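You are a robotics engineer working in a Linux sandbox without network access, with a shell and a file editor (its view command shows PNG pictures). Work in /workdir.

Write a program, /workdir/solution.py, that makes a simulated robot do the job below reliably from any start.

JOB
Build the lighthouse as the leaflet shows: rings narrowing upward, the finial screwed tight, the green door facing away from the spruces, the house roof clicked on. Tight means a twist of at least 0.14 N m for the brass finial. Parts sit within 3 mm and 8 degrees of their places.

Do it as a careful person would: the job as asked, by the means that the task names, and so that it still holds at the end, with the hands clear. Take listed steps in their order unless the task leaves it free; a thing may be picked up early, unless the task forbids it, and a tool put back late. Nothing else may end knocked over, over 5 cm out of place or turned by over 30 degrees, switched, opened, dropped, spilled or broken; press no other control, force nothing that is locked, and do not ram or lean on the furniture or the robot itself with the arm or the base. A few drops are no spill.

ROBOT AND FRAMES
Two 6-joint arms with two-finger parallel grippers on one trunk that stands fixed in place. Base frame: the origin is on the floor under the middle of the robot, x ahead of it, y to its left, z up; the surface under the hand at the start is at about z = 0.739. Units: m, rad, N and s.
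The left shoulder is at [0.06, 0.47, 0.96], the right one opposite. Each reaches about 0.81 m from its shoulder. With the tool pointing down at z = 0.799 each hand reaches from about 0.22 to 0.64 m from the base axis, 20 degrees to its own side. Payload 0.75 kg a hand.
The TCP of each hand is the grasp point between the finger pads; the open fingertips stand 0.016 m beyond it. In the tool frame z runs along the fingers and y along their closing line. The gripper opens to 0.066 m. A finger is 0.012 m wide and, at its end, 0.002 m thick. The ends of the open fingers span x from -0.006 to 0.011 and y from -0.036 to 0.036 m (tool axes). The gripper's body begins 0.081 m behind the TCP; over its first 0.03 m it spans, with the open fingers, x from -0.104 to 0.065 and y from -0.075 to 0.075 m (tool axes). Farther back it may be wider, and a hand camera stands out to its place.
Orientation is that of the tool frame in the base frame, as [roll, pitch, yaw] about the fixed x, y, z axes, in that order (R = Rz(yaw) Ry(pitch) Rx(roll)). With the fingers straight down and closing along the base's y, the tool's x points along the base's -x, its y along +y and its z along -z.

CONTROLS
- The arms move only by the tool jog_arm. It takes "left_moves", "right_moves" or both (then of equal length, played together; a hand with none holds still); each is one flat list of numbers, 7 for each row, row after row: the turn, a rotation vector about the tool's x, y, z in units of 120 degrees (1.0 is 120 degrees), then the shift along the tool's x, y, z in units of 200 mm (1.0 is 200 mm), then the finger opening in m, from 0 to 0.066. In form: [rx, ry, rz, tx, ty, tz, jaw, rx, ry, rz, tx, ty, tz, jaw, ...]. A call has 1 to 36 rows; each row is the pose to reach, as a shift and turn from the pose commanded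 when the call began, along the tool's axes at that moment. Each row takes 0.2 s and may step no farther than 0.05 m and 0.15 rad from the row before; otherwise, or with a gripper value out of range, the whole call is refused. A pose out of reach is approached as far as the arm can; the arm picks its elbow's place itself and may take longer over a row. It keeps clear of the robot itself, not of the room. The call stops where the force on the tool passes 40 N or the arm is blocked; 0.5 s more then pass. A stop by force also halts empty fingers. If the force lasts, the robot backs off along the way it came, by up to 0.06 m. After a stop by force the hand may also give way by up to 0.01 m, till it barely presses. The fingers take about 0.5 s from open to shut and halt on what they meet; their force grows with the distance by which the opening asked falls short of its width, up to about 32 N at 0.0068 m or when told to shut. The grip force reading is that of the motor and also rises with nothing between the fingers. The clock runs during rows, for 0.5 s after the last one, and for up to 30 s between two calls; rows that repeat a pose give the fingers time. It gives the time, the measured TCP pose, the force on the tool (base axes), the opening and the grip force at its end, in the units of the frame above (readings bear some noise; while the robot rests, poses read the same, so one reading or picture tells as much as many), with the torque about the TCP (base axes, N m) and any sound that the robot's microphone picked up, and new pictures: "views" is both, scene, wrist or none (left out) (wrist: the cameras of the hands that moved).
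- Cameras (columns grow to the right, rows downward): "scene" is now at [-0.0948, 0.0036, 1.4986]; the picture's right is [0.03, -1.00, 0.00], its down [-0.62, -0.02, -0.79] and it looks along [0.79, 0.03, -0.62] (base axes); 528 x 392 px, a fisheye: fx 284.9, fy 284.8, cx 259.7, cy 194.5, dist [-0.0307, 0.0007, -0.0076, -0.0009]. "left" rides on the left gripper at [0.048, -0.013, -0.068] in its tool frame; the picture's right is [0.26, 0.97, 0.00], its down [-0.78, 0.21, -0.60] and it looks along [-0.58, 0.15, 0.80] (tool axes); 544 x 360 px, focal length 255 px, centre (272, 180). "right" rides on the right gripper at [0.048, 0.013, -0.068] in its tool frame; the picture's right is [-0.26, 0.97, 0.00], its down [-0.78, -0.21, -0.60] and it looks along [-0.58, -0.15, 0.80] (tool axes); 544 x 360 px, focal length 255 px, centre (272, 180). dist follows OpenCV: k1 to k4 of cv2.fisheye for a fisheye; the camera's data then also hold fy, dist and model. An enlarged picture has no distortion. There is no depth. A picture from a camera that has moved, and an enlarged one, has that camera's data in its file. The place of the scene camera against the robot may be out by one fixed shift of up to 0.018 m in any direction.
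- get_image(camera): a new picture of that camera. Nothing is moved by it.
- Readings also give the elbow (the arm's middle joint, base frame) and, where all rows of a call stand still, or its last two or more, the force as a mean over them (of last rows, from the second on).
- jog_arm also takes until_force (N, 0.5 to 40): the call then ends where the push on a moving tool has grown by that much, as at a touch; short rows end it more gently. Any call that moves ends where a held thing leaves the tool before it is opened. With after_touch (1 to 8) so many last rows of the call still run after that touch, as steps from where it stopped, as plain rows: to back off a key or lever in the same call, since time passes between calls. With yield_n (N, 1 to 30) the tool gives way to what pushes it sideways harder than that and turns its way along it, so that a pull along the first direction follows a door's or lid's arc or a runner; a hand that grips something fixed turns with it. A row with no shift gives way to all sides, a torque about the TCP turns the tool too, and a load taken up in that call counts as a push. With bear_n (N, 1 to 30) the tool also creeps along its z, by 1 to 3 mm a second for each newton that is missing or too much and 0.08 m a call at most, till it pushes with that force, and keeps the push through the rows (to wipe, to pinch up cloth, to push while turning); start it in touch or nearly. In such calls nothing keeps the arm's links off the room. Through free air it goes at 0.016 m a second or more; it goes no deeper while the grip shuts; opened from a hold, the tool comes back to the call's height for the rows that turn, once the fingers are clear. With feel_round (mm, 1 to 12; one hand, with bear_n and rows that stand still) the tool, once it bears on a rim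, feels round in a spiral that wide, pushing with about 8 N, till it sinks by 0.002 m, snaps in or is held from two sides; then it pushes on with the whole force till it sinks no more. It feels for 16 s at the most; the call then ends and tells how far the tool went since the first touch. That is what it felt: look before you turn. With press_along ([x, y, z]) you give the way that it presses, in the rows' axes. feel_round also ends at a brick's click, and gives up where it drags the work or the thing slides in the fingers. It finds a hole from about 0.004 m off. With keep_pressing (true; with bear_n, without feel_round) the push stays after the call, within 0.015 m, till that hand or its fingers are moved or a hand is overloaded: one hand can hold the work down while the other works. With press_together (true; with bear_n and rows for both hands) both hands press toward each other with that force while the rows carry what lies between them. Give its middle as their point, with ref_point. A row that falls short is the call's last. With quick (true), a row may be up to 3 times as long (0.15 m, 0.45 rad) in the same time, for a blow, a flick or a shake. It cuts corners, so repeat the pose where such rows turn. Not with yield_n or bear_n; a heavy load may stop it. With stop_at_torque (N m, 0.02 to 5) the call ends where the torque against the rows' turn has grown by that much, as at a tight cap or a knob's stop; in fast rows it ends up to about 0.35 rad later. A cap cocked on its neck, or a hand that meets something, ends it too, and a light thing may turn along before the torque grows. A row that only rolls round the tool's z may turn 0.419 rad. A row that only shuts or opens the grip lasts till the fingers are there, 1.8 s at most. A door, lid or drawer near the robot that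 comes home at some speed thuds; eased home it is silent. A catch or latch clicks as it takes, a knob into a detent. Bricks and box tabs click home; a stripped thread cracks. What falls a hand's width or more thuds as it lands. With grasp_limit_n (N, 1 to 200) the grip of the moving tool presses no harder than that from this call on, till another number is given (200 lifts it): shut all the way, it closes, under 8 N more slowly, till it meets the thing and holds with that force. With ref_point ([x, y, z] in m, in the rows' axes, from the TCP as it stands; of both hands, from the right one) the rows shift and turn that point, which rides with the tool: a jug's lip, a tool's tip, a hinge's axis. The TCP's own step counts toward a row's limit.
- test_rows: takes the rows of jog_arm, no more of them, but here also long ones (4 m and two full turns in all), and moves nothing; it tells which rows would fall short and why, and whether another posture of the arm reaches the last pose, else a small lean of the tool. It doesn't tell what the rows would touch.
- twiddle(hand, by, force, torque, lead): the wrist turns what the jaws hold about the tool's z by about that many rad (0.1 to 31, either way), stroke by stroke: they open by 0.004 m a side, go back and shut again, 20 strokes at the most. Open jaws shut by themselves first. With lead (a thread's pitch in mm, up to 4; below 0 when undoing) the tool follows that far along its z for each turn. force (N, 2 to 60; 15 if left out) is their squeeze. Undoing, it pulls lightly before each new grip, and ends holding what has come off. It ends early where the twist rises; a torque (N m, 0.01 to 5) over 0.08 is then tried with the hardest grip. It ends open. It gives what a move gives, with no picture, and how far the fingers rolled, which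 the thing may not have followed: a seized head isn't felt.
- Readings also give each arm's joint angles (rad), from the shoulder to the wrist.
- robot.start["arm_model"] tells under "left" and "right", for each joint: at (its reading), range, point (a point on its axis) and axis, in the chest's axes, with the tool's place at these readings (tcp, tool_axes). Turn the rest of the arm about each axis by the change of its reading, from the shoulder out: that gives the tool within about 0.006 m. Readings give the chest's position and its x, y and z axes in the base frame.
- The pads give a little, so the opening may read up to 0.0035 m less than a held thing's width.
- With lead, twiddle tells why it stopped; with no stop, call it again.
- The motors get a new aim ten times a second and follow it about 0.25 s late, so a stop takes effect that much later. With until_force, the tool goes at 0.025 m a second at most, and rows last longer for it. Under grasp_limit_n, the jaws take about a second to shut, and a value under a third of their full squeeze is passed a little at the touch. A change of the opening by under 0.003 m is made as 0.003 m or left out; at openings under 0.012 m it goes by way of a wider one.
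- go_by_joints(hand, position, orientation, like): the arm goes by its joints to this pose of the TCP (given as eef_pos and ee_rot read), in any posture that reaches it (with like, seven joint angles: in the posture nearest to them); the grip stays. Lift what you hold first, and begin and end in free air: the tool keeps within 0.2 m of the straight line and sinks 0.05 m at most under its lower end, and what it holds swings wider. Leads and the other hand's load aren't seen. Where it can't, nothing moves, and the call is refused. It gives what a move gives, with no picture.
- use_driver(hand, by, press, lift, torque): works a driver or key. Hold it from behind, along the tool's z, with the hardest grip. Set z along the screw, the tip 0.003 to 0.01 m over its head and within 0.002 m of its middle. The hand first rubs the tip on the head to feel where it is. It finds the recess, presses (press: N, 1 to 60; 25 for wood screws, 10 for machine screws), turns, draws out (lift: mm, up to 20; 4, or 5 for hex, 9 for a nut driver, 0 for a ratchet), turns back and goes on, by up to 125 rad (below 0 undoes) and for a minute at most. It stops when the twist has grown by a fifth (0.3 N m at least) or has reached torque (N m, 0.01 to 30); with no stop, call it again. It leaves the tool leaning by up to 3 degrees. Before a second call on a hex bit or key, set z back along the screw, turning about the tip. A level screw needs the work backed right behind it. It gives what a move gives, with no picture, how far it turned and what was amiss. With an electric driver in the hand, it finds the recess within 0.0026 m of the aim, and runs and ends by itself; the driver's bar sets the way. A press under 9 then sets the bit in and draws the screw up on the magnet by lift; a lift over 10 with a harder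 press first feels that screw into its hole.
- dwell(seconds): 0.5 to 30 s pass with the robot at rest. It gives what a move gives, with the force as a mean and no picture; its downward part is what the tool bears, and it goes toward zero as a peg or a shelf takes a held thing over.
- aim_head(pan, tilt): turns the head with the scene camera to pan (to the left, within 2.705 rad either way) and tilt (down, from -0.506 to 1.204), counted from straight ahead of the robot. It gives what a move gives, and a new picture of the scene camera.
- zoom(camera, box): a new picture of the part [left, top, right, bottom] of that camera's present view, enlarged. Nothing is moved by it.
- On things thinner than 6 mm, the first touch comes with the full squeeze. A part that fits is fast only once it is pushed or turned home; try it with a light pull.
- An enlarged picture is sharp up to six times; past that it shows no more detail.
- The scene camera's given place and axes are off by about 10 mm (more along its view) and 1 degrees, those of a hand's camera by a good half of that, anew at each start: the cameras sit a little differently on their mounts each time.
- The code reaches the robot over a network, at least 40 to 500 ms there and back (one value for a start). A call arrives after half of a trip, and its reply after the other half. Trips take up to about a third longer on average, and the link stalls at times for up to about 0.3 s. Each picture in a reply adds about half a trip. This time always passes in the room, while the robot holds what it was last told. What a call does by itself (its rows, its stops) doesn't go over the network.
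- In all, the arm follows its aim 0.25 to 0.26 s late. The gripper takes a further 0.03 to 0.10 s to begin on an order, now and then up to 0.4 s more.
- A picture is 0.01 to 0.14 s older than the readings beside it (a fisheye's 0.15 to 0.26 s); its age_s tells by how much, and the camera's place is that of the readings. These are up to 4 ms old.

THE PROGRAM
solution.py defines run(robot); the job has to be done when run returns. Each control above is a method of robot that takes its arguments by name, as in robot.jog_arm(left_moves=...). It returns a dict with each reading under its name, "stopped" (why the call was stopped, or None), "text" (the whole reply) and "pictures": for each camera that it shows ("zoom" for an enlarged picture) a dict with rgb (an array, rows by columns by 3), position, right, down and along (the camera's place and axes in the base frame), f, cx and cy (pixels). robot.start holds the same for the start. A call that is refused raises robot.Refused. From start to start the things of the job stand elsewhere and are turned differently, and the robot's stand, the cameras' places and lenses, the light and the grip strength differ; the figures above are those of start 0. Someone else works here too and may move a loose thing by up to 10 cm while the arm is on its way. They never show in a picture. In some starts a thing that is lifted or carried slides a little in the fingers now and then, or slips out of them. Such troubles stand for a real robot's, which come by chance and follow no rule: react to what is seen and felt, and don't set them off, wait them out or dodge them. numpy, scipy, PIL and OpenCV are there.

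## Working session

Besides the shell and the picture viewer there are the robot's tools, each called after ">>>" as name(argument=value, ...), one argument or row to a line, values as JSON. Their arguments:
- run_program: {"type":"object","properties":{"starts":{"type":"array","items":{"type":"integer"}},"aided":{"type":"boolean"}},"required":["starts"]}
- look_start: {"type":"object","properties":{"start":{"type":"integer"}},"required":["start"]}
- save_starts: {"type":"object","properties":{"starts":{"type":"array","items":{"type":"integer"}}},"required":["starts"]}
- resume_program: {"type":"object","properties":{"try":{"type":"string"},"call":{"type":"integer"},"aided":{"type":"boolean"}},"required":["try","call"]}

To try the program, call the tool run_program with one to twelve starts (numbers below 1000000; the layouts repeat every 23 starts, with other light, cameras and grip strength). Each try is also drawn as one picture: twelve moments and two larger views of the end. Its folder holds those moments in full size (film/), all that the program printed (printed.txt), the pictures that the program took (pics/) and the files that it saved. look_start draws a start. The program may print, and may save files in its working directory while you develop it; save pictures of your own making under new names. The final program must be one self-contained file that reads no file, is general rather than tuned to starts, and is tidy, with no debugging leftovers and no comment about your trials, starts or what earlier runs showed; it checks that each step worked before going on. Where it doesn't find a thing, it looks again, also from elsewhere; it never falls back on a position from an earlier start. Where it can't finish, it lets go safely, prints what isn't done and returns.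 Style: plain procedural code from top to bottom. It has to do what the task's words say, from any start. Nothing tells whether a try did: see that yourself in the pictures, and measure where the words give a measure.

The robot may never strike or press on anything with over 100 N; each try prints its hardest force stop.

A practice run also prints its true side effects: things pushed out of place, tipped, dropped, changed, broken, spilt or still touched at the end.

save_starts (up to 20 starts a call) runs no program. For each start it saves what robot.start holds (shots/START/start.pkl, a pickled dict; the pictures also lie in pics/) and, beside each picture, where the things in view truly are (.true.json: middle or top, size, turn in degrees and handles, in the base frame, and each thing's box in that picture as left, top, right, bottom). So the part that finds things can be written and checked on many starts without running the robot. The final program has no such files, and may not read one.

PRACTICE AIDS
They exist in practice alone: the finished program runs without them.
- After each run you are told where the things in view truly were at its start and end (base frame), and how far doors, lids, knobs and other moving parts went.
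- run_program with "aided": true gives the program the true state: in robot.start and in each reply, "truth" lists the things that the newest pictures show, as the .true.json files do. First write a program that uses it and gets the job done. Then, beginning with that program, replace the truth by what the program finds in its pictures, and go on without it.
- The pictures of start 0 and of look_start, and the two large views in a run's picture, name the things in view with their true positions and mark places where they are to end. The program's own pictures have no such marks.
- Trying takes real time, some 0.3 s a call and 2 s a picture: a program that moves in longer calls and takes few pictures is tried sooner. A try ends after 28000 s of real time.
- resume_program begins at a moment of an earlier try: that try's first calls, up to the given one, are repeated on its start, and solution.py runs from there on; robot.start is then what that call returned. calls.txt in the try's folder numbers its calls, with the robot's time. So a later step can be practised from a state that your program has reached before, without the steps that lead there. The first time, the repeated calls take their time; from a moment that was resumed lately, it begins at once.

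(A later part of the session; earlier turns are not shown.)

```bash
cd /workdir && cat src/10_geometry.py src/22_kit.py src/40_arm.py src/42_room.py src/45_motion.py
```

```text
import itertools
from types import SimpleNamespace

import cv2
import numpy as np
from scipy.spatial import ConvexHull, cKDTree
from scipy.spatial.transform import Rotation
from scipy.stats import siegelslopes

# ---------------------------------------------------------------- poses

X, Y, Z = np.eye(3)
MM = 1e-3
DEG = np.pi / 180
norm = np.linalg.norm
inv = np.linalg.inv
CUBE_TURNS = Rotation.create_group('O').as_matrix()


def turn(vector):
    """Rotation matrix of a rotation vector."""
    return cv2.Rodrigues(np.asarray(vector, float))[0]


def turn_vector(R):
    """Rotation vector of a rotation matrix or pose."""
    v = np.array([R[2, 1] - R[1, 2], R[0, 2] - R[2, 0], R[1, 0] - R[0, 1]]) / 2
    if norm(v) < 1e-3 and np.trace(R[:3, :3]) > 0:
        return v
    return cv2.Rodrigues(np.ascontiguousarray(R[:3, :3]))[0].ravel()


def pose(R=np.eye(3), p=(0, 0, 0)):
    T = np.zeros(np.broadcast_shapes(np.shape(R)[:-2], np.shape(p)[:-1]) + (4, 4))
    T[..., :3, :3], T[..., :3, 3], T[..., 3, 3] = R, p, 1
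    return T


def apply(T, points):
    return np.asarray(points) @ T[:3, :3].T + T[:3, 3]


def shifted(T, by):
    return pose(T[..., :3, :3], T[..., :3, 3] + by)


def nudged(T, x):
    """T shifted by x[:3] and turned about its own origin by x[3:6], along the outer axes."""
    return pose(turn(x[3:6]) @ T[:3, :3], T[:3, 3] + x[:3])


def difference(T, U):
    """The nudge that takes U to T."""
    return np.append((T - U)[:3, 3], turn_vector(T @ inv(U)))


def level_nudge(T, x):
    """T shifted along the table by x[:2] and turned about the vertical by x[2]."""
    return nudged(T, np.array([x[0], x[1], 0, 0, 0, x[2]]))


def scaled(T, s):
    return T * [s, s, s, 1]


def unit(v):
    return v / np.maximum(norm(v, axis=-1, keepdims=True), 1e-12)


def angle_between(a, b):
    return np.arccos(np.clip(unit(a) @ unit(b), -1, 1))


def shortest_turn(a, b):
    """The smallest rotation that takes direction a to direction b."""
    return turn(unit(np.cross(a, b) + 1e-9 * X) * angle_between(a, b))


# ---------------------------------------------------------------- the kit, in mm at full size

USUAL_SIZE = 0.96
DECK, ROD_STEP, ROD_TOP, POCKET_DEPTH, MAT_THICKNESS = 22.6, 216.6, 227, 5, 18
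ROD, BELL_HOLE, HOUSE_POCKET, SHED_POCKET = (-79, 31.4), (-63, -56.6), (11, -26.6), (87, -38.6)
SPRUCE_HOLES = [(11, 59.4), (59, 57.4), (99, 23.4)]


def ledge_mesh():
    corners = [(-125.3, 57.6), (-128.7, -33.2), (-93.1, -82.4), (18.5, -88.4), (111.4, -74.7), (128.8, -17.4),
               (123.1, 51.2), (74.9, 87.4), (-70.4, 89.5)]
    levels = [(0, 0, 3.8), (1, 0, 3.8), (1, 0, DECK - 2.5), (1, 1.75, DECK), (0, 0, DECK)]
    slab = loft([np.insert(k * rounded(corners, 20, inset), 2, z, 1) for k, inset, z in levels], [SHADE, SHADE, STONE, STONE])
    holes = [lathe([(0, DECK), (8.5, DECK), (6.5, DECK - 1), (0, DECK - 1)], [STONE, STONE, DARK], at, 16)
             for at in [BELL_HOLE, *SPRUCE_HOLES]]
    floor = DECK - POCKET_DEPTH
    pockets = [block([(0, 0, DECK), (l + 2, w + 2, DECK), (l, w, DECK - 1), (l, w, floor), (0, 0, floor)],
                     [STONE, STONE, SHADE, SHADE], at) for l, w, at in ((57.6, 41.4, HOUSE_POCKET), (31.8, 25.5, SHED_POCKET))]
    return join(slab, MAST, *map(dent, holes + pockets))


def mat_mesh():
    mesh = block([(0, 0, 0), (260, 250, 0), (260, 250, MAT_THICKNESS), (0, 0, MAT_THICKNESS)], [DARK, DARK, MAT])
    return showing(mesh, mesh['V'][mesh['edges'], 2].min(1) > 0)


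def leaflet_mesh(a, b):
    """The leaflet on its stand, leaning back from the line between a and b."""
    back = unit(np.cross(b - a, Z))
    ring = np.array([0 * Z, 280 * Z + 150 * back, 170 * back])
    return loft([end / MM + ring * k + ring.mean(0) * (1 - k) for end, k in ((a, 0), (a, 1), (b, 1), (b, 0))], SHADE)


def fingers_mesh(gap):
    sections = [(-66, -25, 30, 6.3, 28), (-57, -25, 32, 6.3, 28), (-42.6, -21.1, 20.7, 5.1, 26.3), (16, -1.3, 8.9, 0, 0.5)]
    rings = np.array([[(a, inner, z), (b, inner, z), (b, outer, z), (a, outer, z)] for z, a, b, inner, outer in sections])
    rings = np.array([rings[0] * 0 + rings[0].mean(0), *rings, rings[0] * 0 + rings[-1].mean(0)]) + Y * gap / 2 / MM
    mesh = join(loft(rings, DARK), loft(rings[:, ::-1] * [1, -1, 1], DARK))
    return {**mesh, 'sharp': mesh['sharp'] & False}


def house_mesh():
    walls = block([(0, 0, 0.3), (56, 40, 0.3), (56, 40, 35.8), (30.8, 18.6, 35.8), (30.8, 18.6, 26), (0, 0, 26)], WHITE)
    windows = [patch(side * x, y, 21, 7.7, 11, DARK) for side in (-1, 1) for x, y in ((16, -20.1), (12, 20.1))]
    return join(walls, patch(0, -20.1, 14, 10.8, 24, GREEN), *windows)


def shed_mesh():
    walls = block([(0, 0, 0), (30, 24, 0), (30, 24, 24), (0, 0, 24)], WHITE)
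    doors = [patch(0, y, 9.1, 5.6, 16.8, RED) for y in (-12.5, 12.5)]
    return join(walls, *doors, prism([(-14, 24), (14, 24), (14, 26.7), (0, 37), (-14, 26.7)], 31, BLACK))


def roof_mesh():
    body = prism([(-23, 0), (23, 0), (23, 7.7), (0, 23.4), (-23, 7.7)], 58, RED)
    mouth = np.array([(1, 0, 23.4), (1, 1, 19), (-1, 1, 19), (-1, 0, 23.4), (-1, -1, 19), (1, -1, 19)]) * [6.45, 6.45, 1]
    flue = loft([mouth * 0 + Z * 23.4, mouth, mouth * [1, 1, 0] + Z * 5, mouth * 0 + Z * 5], RED)
    flue['N'][:6] *= -1
    flue['sharp'] &= flue['sides'].max(1) >= 6
    return join(body, flue, block([(0, 0, -8), (30, 18, -8), (30, 18, 0), (0, 0, 0)], RED))


def window_mesh():
    bars = [lathe([(0, 2), (0.1, 2), (0.1, 26), (0, 26)], WIRE, 16.8 * about_z[:2], 3)
            for about_z in (turn(Z * k * np.pi / 4)[0] for k in range(8))]
    return join(hoop(33.8, 1.2), hoop(33.8, 26.8), *bars, *(hoop(d, z, GLASS) for d in (28, 34) for z in (0, 28)))


def ring_mesh(k):
    return tube([(54 - 2.8 * k, 0.3), (51.2 - 2.8 * k, 20.7)], (RED, WHITE)[k % 2])


MAST = lathe([(0, DECK), (9.8, DECK), (9.8, 211.9), (5.8, ROD_STEP), (5.8, 226), (3.8, ROD_TOP), (0, ROD_TOP)], BRASS, ROD, 24)
LEDGE = ledge_mesh()
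PAD = mat_mesh()
LEDGE_RIM, PAD_RIM = (ConvexHull(mesh['V'][:, :2]).equations for mesh in (LEDGE, PAD))
RINGS = [f'{size} {colour} ring' for size in ('large', 'medium', 'small') for colour in ('red', 'white')]
MESHES = {
    'bell post': lathe([(0, 0), (4.2, 0), (6.2, 1), (6.2, 12), (16, 12), (16, 31.6), (9, 35), (5.2, 35), (5.2, 41.5), (21.6, 41.5),
                        (15.7, 45.7), (12.5, 55.3), (5.7, 59.4), (0, 59.4)], [WOOD] * 3 + [WHITE] * 4 + [BLACK] + [BRASS] * 5, n=24),
    'spruce': lathe([(0, 0), (4.4, 0), (6.2, 1), (6.2, 12), (11, 12), (11, 19.2), (28, 19.2), (28, 29.3), (18.6, 39.3), (23, 39.3),
                     (22.2, 45.3), (13.2, 55.2), (16, 55.2), (1.8, 73.6), (0, 73.6)], [WOOD] * 3 + [BARK] * 2 + [GREEN] * 9, n=24),
    'shed': shed_mesh(),
    'house': house_mesh(),
    'roof': roof_mesh(),
    'chimney': block([(0, 0, 0), (11.7, 11.7, 0), (11.7, 11.7, 34), (7.1, 7.1, 34), (0, 0, 34)], [BRICK] * 3 + [BLACK]),
    'plinth': tube([(58, 0.5), (55.5, 11.7)], GREY),
    **{name: ring_mesh(k) for k, name in enumerate(RINGS)},
    'gallery': join(tube([(51.4, 0), (53, 8)], [BLACK, DARK] * 2), hoop(51, 13.4), hoop(51, 18.4)),
    'lens': tube([(24.4, 0.3), (26, 6), (26, 18), (24.4, 23.7)], AMBER),
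    'window': window_mesh(),
    'dome': creased(tube([(42, 0.3), (42, 8), (19.1, 19.8)], RED), 8),
    'finial': lathe([(0, 9), (7, 9), (7, 0), (22, 0), (22, 11), (7.5, 12.9), (11.6, 14.8), (13.8, 18.6), (11.9, 22.1), (6.9, 24.6),
                     (0, 25.5)], [SHEEN] * 4 + [BRASS] * 6),
}
BLURRED = {**MESHES, 'gallery': lathe([(0, 0), (53, 0), (53, 19.5), (0, 19.5)], [BLACK, DARK, BLACK])}


# ---------------------------------------------------------------- the parts, in the leaflet's order

ROUND = 24
PEGGED = ('bell post', 'spruce', 'roof')
REVERSIBLE = ('lens', 'window')
HOUSE_FOOT = DECK - POCKET_DEPTH
# Name, place on the ledge, height there, depth of its socket, turns that leave it as it was,
# and grips (closing axis, width, height, reluctance).
STEPS = [
    ('bell post', BELL_HOLE, DECK - 12, 12, ROUND, [(Y, 16, 23, 0), (Y, 18, 45, 3)]),
    *[('spruce', hole, DECK - 12, 12, ROUND, [(Y, 28, 25, 0), (Y, 22.6, 42, 1.5), (Y, 15, 57, 4)]) for hole in SPRUCE_HOLES],
    ('shed', SHED_POCKET, HOUSE_FOOT, POCKET_DEPTH, 2, [(X, 30.5, 17, 0), (Y, 28, 25, 1), (Z, 37, 18.5, 2)]),
    ('house', HOUSE_POCKET, HOUSE_FOOT, POCKET_DEPTH, 1, [(Y, 40, 20, 0), (X, 56, 20, 0), (Z, 36, 18, 2)]),
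    ('roof', HOUSE_POCKET, HOUSE_FOOT + 36, 8, 2, [(X, 58, 9, 0), (Y, 46, 4, 1)]),
    ('chimney', HOUSE_POCKET, HOUSE_FOOT + 43.3, 16, 4, [(Y, 11.7, 26, 0), (Y, 11.7, 14, 1), (Z, 34, 17, 2)]),
    ('plinth', ROD, DECK, 0, ROUND, [(Y, 57, 6, 0)]),
    *[(name, ROD, DECK + 12 + 21 * k, 0, ROUND, [(Y, 53 - 2.8 * k, 10, 0)]) for k, name in enumerate(RINGS)],
    ('gallery', ROD, DECK + 138, 0, ROUND, [(Y, 53, 6, 0)]),
    ('lens', ROD, DECK + 146, 0, ROUND, [(Y, 26, 14, 0), (Z, 24, 12, 2)]),
    ('window', ROD, DECK + 146, 24, ROUND, [(Y, 34, 17, 0), (Z, 28, 14, 4)]),
    ('dome', ROD, DECK + 174, 0, ROUND, [(Y, 42, 4, 0)]),
    ('finial', ROD, DECK + 194, 10, ROUND, [(Y, 22, 5.5, 0), (Y, 13.6, 18.6, 3), (Z, 25, 12.5, 5)]),
]


def faces_of(V, is_round):
    """The directions that point down when corners V, given from their centre of weight, rest firmly on a table."""
    normals = ConvexHull(V).equations[:, :3]
    if is_round:
        normals = np.outer(norm(normals[:, :2], axis=1), X) + normals * Z
    tipped = about(2, np.arange(8) * np.pi / 4) @ unit(Z + 0.5 * X)
    faces = []
    for n in sorted(normals, key=lambda n: (V @ n).max()):
        if all(n @ face < 0.98 for face in faces) and (V @ shortest_turn(Z, n) @ tipped.T).max(0).min() > (V @ n).max() - 0.3 * MM:
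            faces.append(n)
    return faces


def new_part(step, size):
    name, at, height, socket, turns, grips = step
    mesh, blurred = (dict(meshes[name], V=meshes[name]['V'] * size) for meshes in (MESHES, BLURRED))
    a, b, c = mesh['V'][mesh['F']].transpose(1, 0, 2)
    area = norm(np.cross(b - a, c - a), axis=1)
    middle = area @ (a + b + c) / 3 / area.sum() * Z
    grasps, widths, costs = grasps_of(grips, size)
    if name == 'window':  # the hand's camera can hardly make out a glass tube that it sees end on
        costs += 2.5 * (np.abs(grasps[:, 2, :3] @ [-0.55, 0, 0.83]) > 0.92)
    openings = np.minimum(np.ptp(mesh['V'] @ grasps[:, :3, 1].T, axis=0) + 0.012, WIDE)
    faces = [face for face in faces_of(mesh['V'] - middle, turns == ROUND) if face[2] < 0.9 or name not in REVERSIBLE]
    return SimpleNamespace(
        name=name, mesh=mesh, blurred=blurred, middle=middle, radius=norm(mesh['V'] - middle, axis=1).max(),
        paints=np.flatnonzero(np.bincount(mesh['paint'], area * ~np.isin(mesh['paint'], (SHEEN, DARK, GLASS))) > 0.25 * area.sum()),
        shell=shell(mesh['V'], 2 * MM), faces=faces, round=turns == ROUND,
        seat=np.array([*at, height]) * MM * size, socket=(socket or ROD_STEP - height) * MM * size, on_rod=at == ROD, boxy=height == HOUSE_FOOT,
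        turns=pose(about(2, np.arange(turns) * 2 * np.pi / turns)), grasps=grasps, widths=widths, openings=openings, costs=costs,
        T=None, seen=[], missed=[], base=None, fast=name not in ('roof', 'finial'), done=False)


def new_kit(size):
    parts = [new_part(step, size) for step in STEPS]
    for below, part in zip(parts, parts[1:]):
        if (below.seat[:2] == part.seat[:2]).all():
            part.base = below
    return parts


# ---------------------------------------------------------------- the arms' geometry

HANDS = ('left', 'right')
SIDE = dict(left=1, right=-1)
SHOULDER = {hand: np.array([0.06, 0.47 * SIDE[hand], 0.96]) for hand in HANDS}
UPPER_ARM, CRANK, FOREARM, HAND_LENGTH = 0.30585, 0.19596, 0.3, 0.1997
WRIST_TO_TOOL = np.array([[0., 0, 1], [0, 1, 0], [-1, 0, 0]])
DOWN = np.diag([-1., 1, -1])
LOWEST = np.array([-2.9, -1.7, 0.55, -2.9, 0.22, -2.9])
HIGHEST = np.array([2.9, 1.2, 2.7, 2.9, 2.1, 2.9])
WIDE = 0.066


def about(axis, angle):
    """Rotations about coordinate axis 0, 1 or 2."""
    i, j = (axis + 1) % 3, (axis + 2) % 3
    R = np.zeros(np.shape(angle) + (3, 3))
    R[..., axis, axis] = 1
    R[..., i, i] = R[..., j, j] = np.cos(angle)
    R[..., j, i] = np.sin(angle)
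    R[..., i, j] = -R[..., j, i]
    return R


def tool(p, heading, lean=0.0, roll=0.0):
    """Tool pose at p whose fingers lean from straight down toward a heading."""
    return pose(about(2, heading) @ about(1, -lean) @ DOWN @ about(2, roll), p)


def links(hand, q):
    """Tool pose, elbow and wrist at joint angles q."""
    q = np.moveaxis(q, -1, 0)
    waist = about(2, q[0])
    elbow = SHOULDER[hand] + UPPER_ARM * (waist @ about(1, q[1] + CRANK))[..., 2]
    forearm = waist @ about(1, q[1] + q[2] - np.pi / 2)
    wrist = elbow + FOREARM * forearm[..., 0]
    R = forearm @ about(0, q[3]) @ about(1, q[4]) @ about(0, q[5])
    return pose(R @ WRIST_TO_TOOL, wrist + HAND_LENGTH * R[..., 0]), elbow, wrist


def joints_for(hand, T):
    """Joint angles for tool poses; beyond reach, the arm comes out stretched."""
    x, y, z = np.moveaxis(T[..., :3, 3] - HAND_LENGTH * T[..., :3, 2] - SHOULDER[hand], -1, 0)
    span = np.clip(np.sqrt(x * x + y * y + z * z), 0.1, UPPER_ARM + FOREARM - 1e-6)
    rise = np.arctan2(np.hypot(x, y), z) - np.arccos((UPPER_ARM ** 2 + span ** 2 - FOREARM ** 2) / (2 * UPPER_ARM * span))
    bend = np.arccos((span ** 2 - UPPER_ARM ** 2 - FOREARM ** 2) / (2 * UPPER_ARM * FOREARM))
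    waist = np.arctan2(y, x)
    M = about(1, np.pi / 2 - rise - bend) @ about(2, -waist) @ T[..., :3, :3] @ WRIST_TO_TOOL.T
    return np.stack([waist, rise - CRANK, bend + CRANK, np.arctan2(M[..., 1, 0], -M[..., 2, 0]),
                     np.arccos(np.clip(M[..., 0, 0], -1, 1)), np.arctan2(M[..., 0, 1], M[..., 0, 2])], -1)


def leeway(q):
    """How far (rad) joint angles are from the nearest limit."""
    return np.minimum(q - LOWEST, HIGHEST - q).min(-1)


def jacobian(hand, q, point=(0, 0, 0)):
    """How a point of the tool moves with each joint."""
    T = links(hand, q + 1e-6 * np.eye(7, 6))[0]
    P = T[:, :3, :3] @ point + T[:, :3, 3]
    return (P[:6] - P[6]) / 1e-6


def weight_torque(hand, q):
    """Torque of the arm's own weight at each joint."""
    T, elbow, wrist = links(hand, q[..., None, :] + 1e-6 * np.eye(7, 6))
    energy = 8.5 * elbow[..., 2] + 7.8 * wrist[..., 2] + 3.7 * T[..., 2, 3]
    return (energy[..., 6:] - energy[..., :6]) / 1e-6


# ---------------------------------------------------------------- keeping clear of things

NO_LOAD = np.zeros((0, 4))


def surface(V, F, spacing):
    """Points spread evenly over triangles, and the triangle of each."""
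    a, b, c = V[F].transpose(1, 0, 2)
    area = np.cumsum(norm(cross(b - a, c - a), axis=1)) / 2
    k = np.arange(0.5, area[-1] / spacing ** 2)
    face = np.searchsorted(area, k * spacing ** 2)
    u = np.sqrt(1 - (area[face] - k * spacing ** 2) / np.diff(area, prepend=0)[face])[:, None]
    v = (k * 0.618034 % 1)[:, None]
    return a[face] * (1 - u) + u * (b[face] * (1 - v) + c[face] * v), face


def shell(V, spacing):
    """Points on the convex hull of corners."""
    hull = ConvexHull(V, qhull_options='QJ')
    return np.concatenate([V[hull.vertices], surface(V, hull.simplices, spacing)[0]])


def gripper_balls(hand, gap):
    """Centres and radii of balls that fill the gripper, in the tool's frame."""
    balls = []
    for z in (15, 12.5, 9, 5.5, 1.5, -3.5, -10, -18, -28, -42, -58):
        t = (16 - z) / 58.6
        r = np.clip(10.6 * t, 1.2, 11)
        across = np.linspace(-1.3 - 19.8 * t + r, max(8.9 + 11.8 * t, 42 * t - 21) - r, 4)
        balls += [(x, side * (gap / 2 / MM + 5 * t + r), z, r) for x in across for side in (-1, 1)]
    balls += [(x, y, -86, 17) for x in (-9, 7) for y in range(-63, 64, 18)]
    balls += [(x, y, -116, 22) for x in range(-95, 0, 22) for y in (-8, 8)]
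    balls += [(52, -14 * SIDE[hand], -75, 19), (30, -10 * SIDE[hand], -85, 15), (-5, 0, -160, 42)]
    return np.array(balls) * MM


def furniture(w):
    """Points on the ledge, the leaflet and the mats."""
    return np.concatenate([apply(w.ledge, surface(LEDGE['V'], LEDGE['F'], 2 * MM)[0]), shell(leaflet_mesh(*w.leaflet)['V'], 5 * MM),
                           *(apply(T, surface(PAD['V'], PAD['F'][PAD['N'][:, 2] > -0.5], 2 * MM)[0]) for T in w.mats)])


def obstacles(w, without=None):
    clouds = [apply(part.T, part.shell) for part in w.parts if part is not without and part.T is not None]
    return cKDTree(np.concatenate([w.furniture, *clouds]))


def clearance(w, room, hand, q, gap, load=NO_LOAD, enough=0.03):
    """For each row of joint angles, how far arm, gripper and load keep from the table and the obstacles in room."""
    T, elbow, wrist = links(hand, q)
    balls = np.concatenate([gripper_balls(hand, gap), load])
    along = np.linspace(0, 1, 9)[:, None]
    centres = np.concatenate([balls[:, :3] @ T[:, :3, :3].transpose(0, 2, 1) + T[:, None, :3, 3],
                              wrist[:, None] * (1 - along) + elbow[:, None] * along], 1)
    radii = np.append(balls[:, 3], [0.045] * len(along))
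    trunk = np.maximum(centres[..., 0] - 0.17, centres[..., 2] - 0.82)
    free = np.minimum((np.minimum(centres[..., 2] - w.table, trunk) - radii).min(1), enough)
    for low, high in ((0, 0.005), (0.005, 0.012), (0.012, 0.025), (0.025, 0.05)):
        some = (radii >= low) & (radii < high)
        distances = room.query(centres[:, some], distance_upper_bound=radii[some].max() + enough)[0]
        free = np.minimum(free, (distances - radii[some]).min(1))
    return free


def spaced(hand, knots, step, ease=False):
    """Joint angles along straight stretches between knots, about step (m, or a third of a rad) apart."""
    knots = np.array(knots)
    t = np.linspace(0, len(knots) - 1, 20 * len(knots) - 19)
    fine = np.stack([np.interp(t, range(len(knots)), column) for column in knots.T], 1)
    moves = np.diff(links(hand, fine)[0], axis=0)
    lengths = np.max([norm(moves[:, :3, 3], axis=1), norm(moves[:, :3, :3], axis=(1, 2)) / 4.3,
                      np.abs(np.diff(fine, axis=0)).max(1) / 5], 0)
    run = np.concatenate([[0], np.cumsum(lengths + 1e-9)])
    at = np.linspace(0, 1, int(run[-1] / step) + 2)
    if ease:
        at = np.convolve(np.pad(at, 3, 'edge'), np.ones(4) / 4, 'valid')
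    return np.stack([np.interp(at * run[-1], run, column) for column in fine.T], 1)


def withdrawn(hand, q, up, back):
    """Joint angles with the tool raised and drawn toward the shoulder."""
    T = links(hand, q)[0]
    return np.clip(joints_for(hand, shifted(T, up * Z - back * about(2, q[0])[:, 0])), LOWEST, HIGHEST)


def route(w, room, arm, goal):
    """Knots of a way to the joint angles goal that keeps well clear of everything, or else of the roomiest way."""
    best = (-np.inf,)
    for up, back in sorted(itertools.product((0, 0.04, 0.1, 0.18, 0.28), (0, 0.06, 0.14, 0.24)), key=sum):
        first, last = withdrawn(arm.hand, arm.q, up, back), withdrawn(arm.hand, goal, up, back)
        for via in ([last], [first], [first, last]) if up + back else ([],):
            path = spaced(arm.hand, [arm.q, *via, goal], 0.015)
            free = clearance(w, room, arm.hand, path, max(arm.gap, arm.jaw), arm.load)
            widening = np.arange(len(path)) * 2.5 * MM - 2 * MM
            spare = (free - np.minimum(0.028, np.minimum(free[0] + widening, free[-1] + widening[::-1]))).min()
            if spare > best[0]:
                best = spare, [*via, goal]
            if spare > 0:
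                return best[1]
    return best[1]


# ---------------------------------------------------------------- moving the soft arms

PLAY = np.array([3, 17, 7.5, 3, 3, 3.5]) * 1e-3  # rad by which friction holds each joint back
GIVE = np.array([0, 3.1, 1.5, 6, 8, 0]) * 1e-3  # rad by which each joint sinks under 1 N m of the arm's weight
# Spreads of what the readings do not show: the joints' zeros, their bending under load, the base's height and tilt.
FLAWS = np.array([8, 10, 10, 30, 30, 50, 1.5, 2, 3, 3, 2, 8, 8]) * 1e-3
PACE = 0.036  # m for each row through free air


class Mishap(Exception):
    """A step has not gone as planned."""


def read_pose(reply, hand):
    roll, pitch, yaw = reply[hand + '_ee_rot']
    return pose(about(2, yaw) @ about(1, pitch) @ about(0, roll), reply[hand + '_eef_pos'])


def new_arm(hand, start):
    angles = joints_for(hand, read_pose(start, hand))
    picture = prepare(start['pictures'][hand])
    return SimpleNamespace(hand=hand, command=links(hand, angles - GIVE * weight_torque(hand, angles))[0], jaw=WIDE,
                           flaws=0 * FLAWS, play=0.8 * PLAY, way=np.zeros(6), gain=np.ones(3),
                           load=NO_LOAD, held=None, pace=PACE, mount=inv(read_pose(start, hand)) @ picture['given'])


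def true_pose(hand, angles, flaws):
    T = links(hand, angles + flaws[:6] + np.pad(flaws[6:10], 1) * weight_torque(hand, angles))[0]
    return pose(turn([*flaws[11:13], 0]), SHOULDER[hand] + flaws[10] * Z) @ shifted(T, -SHOULDER[hand])


def true_angles(arm, angles):
    """The joint angles at which a flawless arm would have its tool where this one has it at these readings."""
    return joints_for(arm.hand, true_pose(arm.hand, angles, arm.flaws))


def read_angles(arm, q):
    """The readings at which the tool is where a flawless arm has it at q."""
    base = pose(turn([*arm.flaws[11:13], 0]), SHOULDER[arm.hand] + arm.flaws[10] * Z)
    angles = joints_for(arm.hand, shifted(inv(base) @ links(arm.hand, q)[0], SHOULDER[arm.hand])) - arm.flaws[:6]
    return angles - np.pad(arm.flaws[6:10], 1) * weight_torque(arm.hand, angles)


def note(w, reply):
    """Takes the arms' state from a reply."""
    for hand, arm in w.arms.items():
        arm.angles = joints_for(hand, read_pose(reply, hand))
        arm.q = true_angles(arm, arm.angles)
        arm.tcp, arm.gap = links(hand, arm.q)[0], reply[hand + '_finger_gap']
        arm.force = np.array(reply.get(hand + '_mean force', reply[hand + '_contact_force']))
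        arm.torque = np.array(reply[hand + '_torque'])
    w.reply, w.clicked = reply, w.clicked or 'snap' in reply['text']
    return reply


def send(w, arm, commands, **options):
    """Plays commanded joint angles as rows of jog_arm."""
    knots = [joints_for(arm.hand, arm.command), *np.clip(commands, LOWEST - 0.12, HIGHEST + [0.1, 0.015, 0.1, 0.1, 0.08, 0.1])]
    poses = links(arm.hand, np.concatenate([spaced(arm.hand, pair, 0.047)[1:] for pair in zip(knots, knots[1:])]))[0]
    for k in range(0, len(poses), 36):
        rows = [[*turn_vector(T) / (120 * DEG), *T[:3, 3] / 0.2, arm.jaw] for T in inv(arm.command) @ poses[k:k + 36]]
        reply = note(w, w.robot.jog_arm(**{arm.hand + '_moves': np.ravel(rows).tolist()}, **options))
        arm.command = poses[k:k + 36][-1]
        if reply['stopped'] or 'out of reach' in reply['text']:
            arm.command, arm.aim = read_pose(reply, arm.hand), arm.q
            raise Mishap(reply['stopped'] or 'a pose was out of reach')


def lag(arm, angles, way):
    """How far the joints read from their commands; way tells, from -1 to 1, how each is pulled against its friction."""
    return GIVE * weight_torque(arm.hand, angles) - arm.play * way


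def drive(w, arm, knots, step, **options):
    """Moves through true joint angles, leading each joint by its lag; returns the readings to be expected."""
    path = read_angles(arm, spaced(arm.hand, knots, step, ease=step > 0.01))
    ways = [arm.way]
    for change in np.diff(path, axis=0):
        ways.append(np.clip(ways[-1] + change / 0.0015, -1, 1))
    arm.way, arm.aim = ways[-1], knots[-1]
    commands = (path - lag(arm, path, np.array(ways)))[1:]
    send(w, arm, [*commands, commands[-1]], **options)
    return path[-1]


def follow(w, arm, knots, step):
    """Moves through free air and learns from where the joints come to rest how the command has drifted."""
    expected = drive(w, arm, [arm.q, *knots], step)
    miss = np.clip(arm.angles - expected, -0.1, 0.1) * (np.abs(arm.way) > 0.9)
    arm.command = nudged(arm.command, 0.6 * difference(*links(arm.hand, np.array([expected + miss, expected]))[0]))
    arm.play = np.clip(arm.play - 0.2 * np.clip(miss, -0.01, 0.01) * arm.way, 0.2 * PLAY, 2 * PLAY)


def line(hand, q, T):
    """Joint angles along the straight way of the tool from q to T."""
    start = links(hand, q)[0]
    return joints_for(hand, np.array([nudged(start, t * difference(T, start)) for t in np.linspace(0, 1, 9)[1:]]))


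def move(w, arm, T, step=0.004):
    follow(w, arm, line(arm.hand, arm.q, T), step)


def onward(w, arm, shifts, step=0.002):
    """Moves on from the last aim by one shift after another, wherever the tool is held back."""
    knots = [arm.aim]
    for shift in shifts:
        knots += list(line(arm.hand, knots[-1], shifted(links(arm.hand, knots[-1])[0], shift)))
    drive(w, arm, knots, step)


def relax(w, arm):
    """Takes the push off the joints, so that friction holds them where they are."""
    arm.way = np.zeros(6)
    drive(w, arm, [arm.q, arm.q], MM)


def travel(w, arm, goal, room=None):
    follow(w, arm, route(w, room or obstacles(w), arm, goal), arm.pace)


def grip(w, arm, jaw, force=200):
    arm.jaw = jaw
    send(w, arm, [joints_for(arm.hand, arm.command)] * 2, grasp_limit_n=force)


def park(w, arm):
    """Takes an arm out of the way, where it is also told its pose afresh."""
    goal = joints_for(arm.hand, tool([0.25, 0.68 * SIDE[arm.hand], 1.0], 40 * DEG * SIDE[arm.hand]))
    if np.abs(goal - arm.q).max() > 0.2:
        follow(w, arm, [goal] if w.furniture is None else route(w, obstacles(w), arm, goal), arm.pace)
        arm.command = links(arm.hand, goal)[0]
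        note(w, w.robot.go_by_joints(hand=arm.hand, position=arm.command[:3, 3].tolist(), like=list(w.reply[arm.hand + '_joint angles']),
                                     orientation=Rotation.from_matrix(arm.command[:3, :3]).as_euler('xyz').tolist()))
```

```bash
cd /workdir && cat src/52_parts.py src/60_plan.py src/80_tow.py
```

```text
# ---------------------------------------------------------------- finding the parts


def slabs(w):
    """Pose, outline and height of the ledge and the mats."""
    return [(w.ledge, LEDGE_RIM, DECK * MM), *((T, PAD_RIM, MAT_THICKNESS * MM) for T in w.mats)]


def outside(rim, points):
    """How far points lie outside an outline."""
    return (points[:, :2] @ rim[:, :2].T + rim[:, 2]).max(1)


def grounded(w, part, T, eye):
    """The poses on the line of sight from eye through T at which a part can rest, by how little they cut into things."""
    ray = apply(T, part.middle) - eye
    foot = apply(T, part.shell)[:, 2].min() - w.table
    sinks = {0, part.socket} if T[2, 2] > 0.9 and part.name in PEGGED else {0}
    options = []
    for on, sink in [(None, 0), *itertools.product(range(3), sinks)]:
        level = 0 if on is None else slabs(w)[on][2] * w.size - sink
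        U = shifted(T, ray * (level - foot) / ray[2])
        cut = 0
        for k, (slab, rim, top) in enumerate(slabs(w)):
            points = apply(inv(slab) @ U, part.middle[None] if k == on else part.shell)
            beyond = outside(rim, points)
            cut = max(cut, beyond[0] if k == on else np.minimum(-beyond, top - points[:, 2]).max())
        options.append((cut, U))
    goal = goal_of(w, part)
    U = shifted(T, ray * ((goal[:2, 3] - eye[:2]) @ ray[:2] / (ray[:2] @ ray[:2]) - 1))
    if norm(apply(U, part.middle)[:2] - goal[:2, 3]) < 0.6 * part.radius and -0.02 < (U - goal)[2, 3] < entry(w, part) + 0.02:
        options = [option for option in options if not part.on_rod or norm((option[1] - goal)[:2, 3]) > 0.7 * part.radius]
        options += [(0, shifted(U, ray * (height - (U - goal)[2, 3]) / ray[2])) for height in {0, part.socket, max((U - goal)[2, 3], 0)}]
    options.sort(key=lambda option: option[0])
    return [U for cut, U in options if cut < options[0][0] + 4 * MM]


def screens(w, pic, part, T):
    """What may hide a part near T in a picture, with poses in the camera's frame."""
    eye, C = pic['camera'][:3, 3], inv(pic['camera'])
    ray = unit(apply(T, part.middle) - eye)
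    near = [(other.mesh, other.T) for other in w.parts if other is not part and other.T is not None
            and norm(np.cross(apply(other.T, other.middle) - eye, ray)) < 0.07]
    return [*pic.get('screens', []), *((mesh, C @ U) for mesh, U in [(LEDGE, w.ledge), *((PAD, mat) for mat in w.mats), *near])]


def fit_part(w, part, pics, T, tilt, height, reaches=(8, 5, 3), aside=6 * MM):
    """Fits a part to pictures, of which the last is trusted most; tilt, height and aside tell how far T may be off."""
    def moved(x):
        return nudged(T @ pose(p=part.middle), x) @ pose(p=-part.middle)

    sights = [dict(pic=pic, mesh=part.mesh, others=screens(w, pic, part, T), count=120,
                   place=lambda x, C=inv(pic['camera']), earlier=pic is not pics[-1]: C @ shifted(moved(x), earlier * x[6:]))
              for pic in pics]
    x = fit(sights, [aside, aside, height, tilt, tilt, 0.2] + [2 * MM] * 3, reaches)[0]
    score = 0.8 * part.radius * (T[2, 2] > 0.8 and not any('hand' in pic for pic in pics))  # from afar, upright is likelier
    for s in sights:
        line, (alike, area) = s['line'], filling(s['pic'], part.mesh, s['place'](x), s['others'])
        score += (s['hit'] - 0.55).sum() * line['spacing'] * line['pixel'] + (alike - 0.9) * area / (5 * MM)
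        support = s['support'] * min(1, 3 * line['share']) * min(1, alike / 0.7)
    return SimpleNamespace(T=moved(x), support=support, score=score, sights=sights)


def lookalikes(part, T):
    """The poses in which the part has nearly the same outline as at T."""
    turns = [about(2, np.pi / 8) if part.name in REVERSIBLE else about(0, np.pi)]
    if part.boxy:
        turns = [R for R in CUBE_TURNS if np.trace(R) < 2]
    return [T @ pose(R, part.middle - R @ part.middle) for R in turns]


def likeliest(expected, rivals):
    """The expected fit, unless a rival is clearly better."""
    return best_of([expected, *(rival for rival in rivals if rival.score > expected.score + 6 * MM)])


def levelled(part, T):
    """T turned onto the nearest face of the part."""
    down = -T[2, :3]
    faces = np.array([-Z, *part.faces]) @ about(2, part.round * np.arctan2(down[1], down[0])).T
    return T @ pose(shortest_turn(faces[np.argmax(faces @ down)], down), part.middle) @ pose(p=-part.middle)


def slid(w, part, pic, T):
    """T moved a little along the table, to where it goes best with a picture."""
    U = pic['camera'] @ slide(pic, part.mesh, inv(pic['camera']) @ T, 7 * MM, 0, screens(w, pic, part, T), 8)[1]
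    return on_ray(U, pic['camera'], T[2, 3])


def refine(w, part, pics, T):
    """The resting pose near T that explains the pictures best; flat on a face, unless it clearly leans."""
    eye = pics[0]['camera'][:3, 3]
    free = best_of(fit_part(w, part, pics, V, 0.15, MM) for U in grounded(w, part, T, eye) for V in (U, slid(w, part, pics[-1], U)))
    free = likeliest(free, (fit_part(w, part, pics, V, 0.15, MM) for U in lookalikes(part, free.T) for V in grounded(w, part, U, eye)))
    flat = best_of(fit_part(w, part, pics, V, 1e-4, 0.7 * MM) for U in grounded(w, part, levelled(part, free.T), eye)
                   for V in (U, slid(w, part, pics[-1], U)))
    return flat if flat.support > free.support - 0.04 and flat.score > 0.8 * free.score else free


def attitudes(part, effort):
    """Turns to try for a part: upright; then on each of its faces; then any."""
    any_way = [about(2, spin) @ about(1, tilt) @ Z for tilt in np.arange(20, 180, 20) * DEG
               for spin in ([0] if part.round else np.arange(0, 360 / len(part.turns), 45) * DEG)]
    for down in ([-Z], [face for face in part.faces if face[2] > -0.99], any_way)[effort]:
        count = int(1 + 19 * abs(down[0])) if part.round else (24, 24, 16)[effort]
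        for heading in np.arange(count if effort or part.round else count // len(part.turns)) * 2 * np.pi / count:
            yield about(2, heading) @ shortest_turn(down, -Z)


def explained(w, pic):
    """The pixels that show the fingers or known parts, and the paints of the ledge and the leaflet."""
    C = inv(pic['camera'])
    canvas = np.full(pic['rgb'].shape[:2], 255, np.uint8)
    things = [*pic.get('screens', []), *((part.mesh, C @ part.T) for part in w.parts if part.T is not None)]
    for mesh, T in sorted(things, key=lambda thing: -thing[1][2, 3]):
        paint_map(pic, mesh, T, canvas)
    shown = (canvas != 255) & (likeness(pic['tone'], np.minimum(canvas, WIRE)) + (canvas >= DARK) > 0.1)
    return shown, paint_map(pic, LEDGE, C @ w.ledge, paint_map(pic, leaflet_mesh(*w.leaflet), C))


def seeds(w, pic, paint, known, count):
    """Points over the table where a picture shows patches of a paint that nothing known explains."""
    if paint == WIRE:
        shown = np.minimum(cv2.morphologyEx(pic['tone'][2], cv2.MORPH_BLACKHAT, np.ones((7, 7))), 0.6) * 3
    else:
        shown = likeness(pic['tone'], paint) * (1 - (known[1] == STONE) * likeness(pic['tone'], STONE))
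    taken = cv2.dilate(np.uint8(known[0] | (known[1] == (SHADE if paint >= WHITE else BRASS))), np.ones((5, 5)))
    shown, points = top_view({**pic, 'rgb': np.pad((shown * (1 - taken))[3:-3, 3:-3], 3)}, w.table + 0.025)
    blob = (cv2.GaussianBlur(shown, (0, 0), 4 if paint >= WHITE else 2.2) - cv2.GaussianBlur(shown, (0, 0), 16)) * w.tabletop
    out = []
    while len(out) < count and blob.max() > 0.08:
        out.append(points.reshape(-1, 3)[blob.argmax()])
        blob[norm(points - out[-1], axis=2) < 0.024] = 0
    return out


def search(w, part, pic, seed, effort):
    """The likeliest poses of a part round a seed."""
    C, eye = inv(pic['camera']), pic['camera'][:3, 3]
    others = screens(w, pic, part, pose(p=seed))
    others = [other for other in others if hidden(apply(C, seed + 0.02 * np.array([X, -X, Y, -Y])), *other).any()]
    tries = sorted((slide(pic, part.blurred, C @ pose(R, seed - R @ part.middle), 0.01 + part.radius / 2, 0, others, 9)
                    for R in attitudes(part, effort)), key=lambda tried: -tried[0])
    return [fit_part(w, part, [pic], T, 0.2, 2 * MM, (10, 6, 4, 3)) for score, rough in tries[:4 + effort] if score > 0.2
            for T in grounded(w, part, pic['camera'] @ rough, eye)]


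def is_new(w, pic, known, part, T):
    """Whether a part at T is in its place, or a fair share of it lies outside the pixels that are known."""
    covered = sample(np.float32(known[0]), project(pic, apply(T, part.shell[None] * 0.8 + 0.2 * part.middle))).mean()
    return covered < 0.6 or sits(part, T, goal_of(w, part), 8 * MM, 10 * DEG)


def misses(part, T):
    """How often a hand has sought the part at T in vain."""
    return sum(norm(apply(T - U, part.middle)) < 0.012 for U in part.missed)


def find_parts(w, pic, wanted=None):
    """Looks in a picture for the parts whose place is unknown, for a wanted one also round its goal; the clearest are taken first."""
    pic['tone'] = tone(pic['rgb'])
    offers = []
    for effort, enough in enumerate((0.8, 0.75, 0.7 if 'hand' in pic else 0.55)):
        missing = {part.name: part for part in w.parts if part.T is None}
        known = explained(w, pic)
        spots = {paint: seeds(w, pic, paint, known, 2 + 2 * sum(paint in part.paints for part in w.parts if part.T is None))
                 for paint in {paint for part in missing.values() for paint in part.paints}}
        offers += [(part.name, found) for part in missing.values() for paint in part.paints for seed in spots[paint]
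                   for found in search(w, part, pic, seed, effort)]
        if wanted and wanted.T is None:
            offers += [(wanted.name, found) for height in (0, wanted.socket)
                       for found in search(w, wanted, pic, apply(goal_of(w, wanted), wanted.middle + height * Z), effort)]
        for name, found in sorted(offers, key=lambda offer: -offer[1].score):
            part = next((part for part in [wanted, *w.parts] if part and part.name == name and part.T is None), None)
            if part and found.support > enough - 0.1 and found.score > 0 and is_new(w, pic, known, part, found.T):
                found = refine(w, part, [pic], found.T)
                if found.support > min(enough + 0.1 * misses(part, found.T), 0.85) and is_new(w, pic, known, part, found.T):
                    part.T, part.seen, part.found, part.effort = found.T, [pic], found, effort
                    known = explained(w, pic)


def review(w, pic):
    """Finds the mats anew if they have moved, and forgets the places of the parts that a picture from the head does not show there."""
    C = inv(w.head)
    things = [(LEDGE, C @ w.ledge), *((part.mesh, C @ part.T) for part in w.parts if part.T is not None)]
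    for k, mat in enumerate(w.mats):
        found = fit_flat(pic, PAD, mat, others=things)
        if found.score < 0.6:
            found = best_of([found, fit_mat(pic, find_mats(pic, w.ledge)[k])])
        w.mats[k] = found.T
    w.furniture = furniture(w)
    for part in w.parts:
        if part.T is not None and not (part.done and part.on_rod):
            found = fit_part(w, part, [pic], part.T, 0.02, MM, (5, 3))
            if found.support < (0.4 if part.done else 0.55) and found.sights[0]['line']['share'] > 0.5:
                part.T, part.done = None, False


# ---------------------------------------------------------------- choosing grasps

HOVER = 0.018


def grasps_of(grips, size):
    """Poses of the tool in a part's frame, the width that each holds, and a cost for holding less firmly."""
    poses, widths, costs = [], [], []
    for (axis, width, height, reluctance), side, pitch, (depth, higher) in itertools.product(
            grips, (1, -1), np.arange(-150, 180, 7.5), ((5, 0), (11, 0), (11, 2.5), (11, 5), (11, 8), (13, 0))):
        up = X if axis[2] else Z
        R = np.column_stack([np.cross(side * axis, -up), side * axis, -up]) @ about(1, pitch * DEG)
        poses.append(pose(R, (height * size * Z + higher * up - R @ [3.3, 0, depth]) * MM))
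        widths.append(width * size * MM)
        costs.append(reluctance + 0.12 * higher + 0.004 * depth ** 2 + 0.5 * (pitch / 90) ** 2 + 0.06 * max(0, width * size - 48))
    return np.array(poses), np.array(widths), np.array(costs)


def goal_of(w, part):
    """A part's place: on the ledge, or on the house as this really stands."""
    if part.base and part.base.done and not part.on_rod:
        T = part.base.T
        return pose(shortest_turn(T[:3, 2], Z) @ T[:3, :3], apply(T, part.seat - part.base.seat))
    return scaled(w.ledge, 1 / w.size) @ pose(p=part.seat)


def entry(w, part):
    """How far above its place a part comes clear of its socket or the rod."""
    return ROD_TOP * MM * w.size - part.seat[2] if part.on_rod else part.socket


def is_threaded(w, part, T):
    """Whether a part at T may be on the rod or in its socket."""
    off = (T - goal_of(w, part))[:3, 3]
    return norm(off[:2]) < part.radius and off[2] < entry(w, part)


def way_in(T, rise):
    """Tool poses at a grasp T, backed off from it along the fingers, and raised over it."""
    backed = [shifted(T, -back * T[..., :3, 2]) for back in (0, 0.012, 0.028, 0.05)]
    return np.stack(backed + [shifted(T, share * rise * Z) for share in (0.2, 0.45, 0.7, 1)], -3)


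def station(w, part, T, rise=0.04, toll=0.0, seat=None):
    """A pose of a part, with a first estimate of what each hand, grasp and turn of it costs there."""
    tools = T @ part.turns @ part.grasps[:, None]
    corners = np.array([(x, y, z) for x, half, z in ((-112, 25, -97), (65, 4, -62), (0, 75, -72)) for y in (-half, half)]) * MM
    clear = (tools[..., 2, :3] @ corners.T).min(-1) + tools[..., 2, 3] > w.table + 5 * MM
    costs = np.full((2, *clear.shape), np.inf)
    for cost, hand in zip(costs, HANDS):
        q = joints_for(hand, way_in(tools[clear], rise)[:, [0, 3, 5, 7]])
        spare = leeway(q).min(1)
        strain = 6 * np.maximum(0.4 - spare, 0) ** 2 + 0.08 * (q[:, 0, 3] ** 2 + 0.3 * q[:, 0, 5] ** 2)
        cost[clear] = np.where(spare > 0, toll + strain + 0.5 * (1 + tools[clear][:, 2, 2]), np.inf)
    return SimpleNamespace(T=T, rise=rise, seat=seat, costs=costs.reshape(-1, len(part.turns)), checked=set())


def leg_of(part, stop, choice):
    """The hand, the grasp's number and the tool's pose for the cheapest turn of a choice."""
    hand, k = divmod(choice, len(part.grasps))
    return HANDS[hand], k, stop.T @ part.turns[stop.costs[choice].argmin()] @ part.grasps[k]


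def check(w, room, part, stop, choice):
    """Adds to the costs of a choice at a station for coming close to things; tells whether it was checked before."""
    known = True
    while (choice, (spin := stop.costs[choice].argmin())) not in stop.checked and np.isfinite(stop.costs[choice, spin]):
        hand, k, T = leg_of(part, stop, choice)
        q = joints_for(hand, way_in(T, stop.rise))
        free = clearance(w, room, hand, q[:1], part.openings[k], enough=0.008)[0]
        if free > 0.5 * MM:
            free = clearance(w, room, hand, q, part.openings[k], enough=0.008).min()
        stop.costs[choice, spin] += 1.5 * MM / free - 0.15 if free > 0.5 * MM and leeway(q).min() > 0 else np.inf
        stop.checked.add((choice, spin))
        known = False
    return known


def cheapest_chain(w, room, part, start, rests, goals):
    """The cheapest series of legs (choice, from, to) that brings a part from start to a goal by way of up to two rests."""
    stops = [start, *rests, *goals]
    table = np.array([stop.costs.min(1) for stop in stops])
    while True:
        reached, trail, best = np.where(np.arange(len(stops)) == 0, 0, np.inf), [], (np.inf,)
        for legs in range(1, 4 if rests else 2):
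            taking = reached[:, None] + table
            putting = taking.min(0) + np.tile(part.costs, 2) + table
            reached = putting.min(1)
            trail.append((taking.argmin(0), putting.argmin(1)))
            end = len(stops) - len(goals) + reached[-len(goals):].argmin()
            best = min(best, (reached[end], legs, end))
            reached[-len(goals):] = np.inf
        if np.isinf(best[0]):
            return np.inf, []
        chain, end = [], best[2]
        for sources, choices in trail[:best[1]][::-1]:
            chain.insert(0, (choices[end], sources[choices[end]], end))
            end = chain[0][1]
        ends = [(choice, k) for choice, *pair in chain for k in pair]
        if all([check(w, room, part, stops[k], choice) for choice, k in ends]):
            return best[0], [(choice, stops[a], stops[b]) for choice, a, b in chain]
        for choice, k in ends:
            table[k, choice] = stops[k].costs[choice].min()


def free_spots(w, part):
    """Points on the table and near the edges of the mats where a part can be set down with room round it."""
    grid = np.stack(np.meshgrid(np.arange(0.29, 0.6, 0.01), np.arange(-0.5, 0.5, 0.01), w.table), -1).reshape(-1, 3)
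    things = [apply(other.T, other.shell) for other in w.parts if other is not part and other.T is not None]
    room = cKDTree(np.concatenate([w.leaflet, *things])[:, :2]).query(grid[:, :2])[0]
    for k, (T, rim, top) in enumerate(slabs(w)):
        beyond = outside(rim, apply(inv(T), grid))
        on_mat = (beyond < -0.6 * part.radius - 0.012) & (k > 0)
        room = np.where(on_mat, room, np.minimum(room, beyond))
        grid[on_mat, 2] += top * w.size
    crowding = 4 * np.maximum(part.radius + 0.045 - room, 0) + (room < part.radius + 0.012)
    wishes = [(0.33, 0), (0.36, 0.25), (0.36, -0.25), *(apply(T, -0.1 * X)[:2] for T in w.mats)]
    return grid[np.unique([np.argmin(norm(grid[:, :2] - wish, axis=1) + crowding) for wish in wishes])]


def rests_for(w, part):
    """Stations at which a part can be set down and taken anew; a peg may stand in another's hole meanwhile."""
    rests = [station(w, part, goal_of(w, other), toll=2, seat=other) for other in w.parts
             if other is not part and not other.done and other.seat[2] == part.seat[2] and part.round and not part.on_rod]
    for spot, face in itertools.product(free_spots(w, part), part.faces):
        rolls = part.round and abs(face[2]) < 0.9
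        for heading in np.arange(0, 360, 30 if rolls or not part.round else 360) * DEG:
            R = about(2, heading) @ shortest_turn(face, -Z)
            T = pose(R, spot - R @ part.middle + Z * ((part.shell - part.middle) @ face).max())
            rests.append(station(w, part, T, toll=1 + 0.5 * rolls))
    return rests


def goals_for(w, part):
    """Stations at a part's place; a part on the rod may be let go above it if the hand has no room."""
    return [station(w, part, shifted(goal_of(w, part), up * Z), entry(w, part) + HOVER - up, 50 * up, part)
            for up in (0, 0.01, 0.025, 0.045, 0.07, 0.1) if up == 0 or up < part.socket - 0.01]


def plan(w, part):
    """The cost and the legs of the best way to bring a part to its place; from near there, it is first lifted clear."""
    rise = max(0.04, is_threaded(w, part, part.T) * (entry(w, part) + HOVER - (part.T - goal_of(w, part))[2, 3]))
    room, start, goals = obstacles(w, part), station(w, part, part.T, rise), goals_for(w, part)
    cost, chain = cheapest_chain(w, room, part, start, [], goals)
    if cost > 6:
        cost, chain = cheapest_chain(w, room, part, start, rests_for(w, part), goals)
    return cost, chain


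def hardest_first(w, group):
    """Parts whose order is free, sorted by what each would cost if it came last."""
    costs = []
    for part in group:
        later = SimpleNamespace(**vars(w))
        later.parts = [SimpleNamespace(**{**vars(other), 'T': goal_of(w, other), 'done': True})
                       if other is not part and k < len(group) else other for k, other in enumerate(w.parts)]
        cost = 0 if part.T is None else plan(later, part)[0]
        costs.append(min(cost, 50) + 10 * norm(goal_of(w, part)[:3, 3] - SHOULDER['right']))
    return [group[k] for k in np.argsort(costs)[::-1]]


# ---------------------------------------------------------------- drawing the ledge within reach

SWAY = 0.0145  # m2; how a ledge that is pulled by its rod shares its motion between sliding and turning


def towed(w, pull):
    """The poses through which the ledge trails when its rod is pulled along the table."""
    poses = [w.ledge]
    for _ in range(10):
        rod = apply(poses[-1], np.array([*ROD, 0]) * MM)
        yaw = np.cross(rod - poses[-1][:3, 3], pull / 10)[2] / SWAY
        poses.append(pose(about(2, yaw), rod + pull / 10) @ shifted(poses[-1], -rod))
    return poses


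def overreach(w, ledge):
    """A cost for the places that lie far from the hand nearest to their part, and for a rod over which no hand can point straight down."""
    cost = 0
    for part in w.parts:
        if not part.done:
            spans = [norm((apply(ledge, part.seat / w.size) - SHOULDER[hand])[:2]) for hand in HANDS]
            own = min(spans) if part.T is None else spans[int(part.T[1, 3] < 0)]
            cost += np.clip(own - 0.63, 0, 0.08) + 10 * max(min(spans) - (0.525 if part.name == 'finial' else 0.67), 0)
    return cost


def tracks_for(w, fixed, loose):
    """The tracks of the ledge, past fixed and loose things, that are worth their trouble; the best first."""
    stay, tracks = overreach(w, w.ledge) - 0.25, []
    for x, y in itertools.product(np.arange(-0.3, 0.05, 0.015), np.arange(-0.15, 0.16, 0.015)):
        if np.hypot(x, y) < stay:
            track = towed(w, np.array([x, y, 0]))
            cost = overreach(w, track[-1]) + np.hypot(x, y) + 30 * max(0.255 - apply(track[-1], LEDGE['V'])[:, 0].min(), 0)
            for points, weight in ((fixed, 100), (loose, 20)):
                if cost < stay:
                    free = [outside(LEDGE_RIM, apply(inv(T), points)).min() for T in track]
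                    cost += weight * max(0, *(np.minimum(free[0] + np.linspace(0, 0.015, len(free)), 0.018) - free))
            tracks += [(cost, track)] * bool(cost < stay)
    return [track for _, track in sorted(tracks, key=lambda pair: pair[0])]


def tow_for(w):
    """An arm, and its joint angles along the way, to draw the ledge nearer by the foot of the rod or the rings on it."""
    fixed = np.concatenate([np.linspace(*w.leaflet), *(apply(T, shell(PAD['V'], 0.01)) for T in w.mats)])
    loose = np.concatenate([w.leaflet, *(apply(part.T, part.shell[::10]) for part in w.parts if part.T is not None and not rides(w, part))])
    height, heading, lean, roll = np.array(list(itertools.product((43, 64, 85), range(0, 360, 15), (53, 60, 68, 76), (0, 180)))).T
    holds = tool((np.array([*ROD, DECK]) + np.outer(height, Z)) * MM * w.size, heading * DEG, lean * DEG, roll * DEG)
    tracks = tracks_for(w, fixed, loose)
    for track in tracks[::len(tracks) // 20 + 1]:
        room, around, best = obstacles(w), cKDTree(np.concatenate([fixed, loose])), (0,)
        tools = scaled(np.array(track), 1 / w.size) @ holds[:, None]
        for arm in w.arms.values():
            paths = joints_for(arm.hand, np.concatenate([way_in(tools[:, 0], 0)[:, 3:0:-1], tools], 1))
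            for path, worth in zip(paths, np.minimum(leeway(paths).min(1), 0.25) / height):
                if worth > best[0]:
                    free = min(clearance(w, room, arm.hand, path[:4], WIDE).min(), clearance(w, around, arm.hand, path, WIDE).min() - 4 * MM)
                    best = max(best, (worth * np.clip(free / (8 * MM) - 0.3, 0, 1), arm, path), key=lambda option: option[0])
        if best[0] > 0:
            return best[1:]


def fetch_ledge(w):
    """Slides the ledge to where the hands can work on it, unless it is there."""
    for _ in range(4):
        tow = tow_for(w)
        if not tow:
            break
        arm, path = tow
        park(w, w.arms[HANDS[arm.hand == 'left']])
        arm.jaw = arm.release = WIDE
        travel(w, arm, path[0])
        if watch_ledge(w) < 3 * MM:
            reach_in(w, arm, links(arm.hand, path[3])[0])
            grip(w, arm, 0.0)
            if arm.gap > 5 * MM:
                taken, aim = arm.tcp, links(arm.hand, path[-1])[0]
                drive(w, arm, path[3:], 0.008)
                onward(w, arm, [(aim - arm.tcp)[:3, 3] * [0.8, 0.8, 0]], 0.004)
                place_ledge(w, level_nudge(w.ledge, difference(arm.tcp @ inv(taken) @ w.ledge, w.ledge)[[0, 1, 5]]))
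            let_go(w, arm, WIDE)
        park(w, arm)
        watch_ledge(w)
        review(w, scene_picture(w))
```

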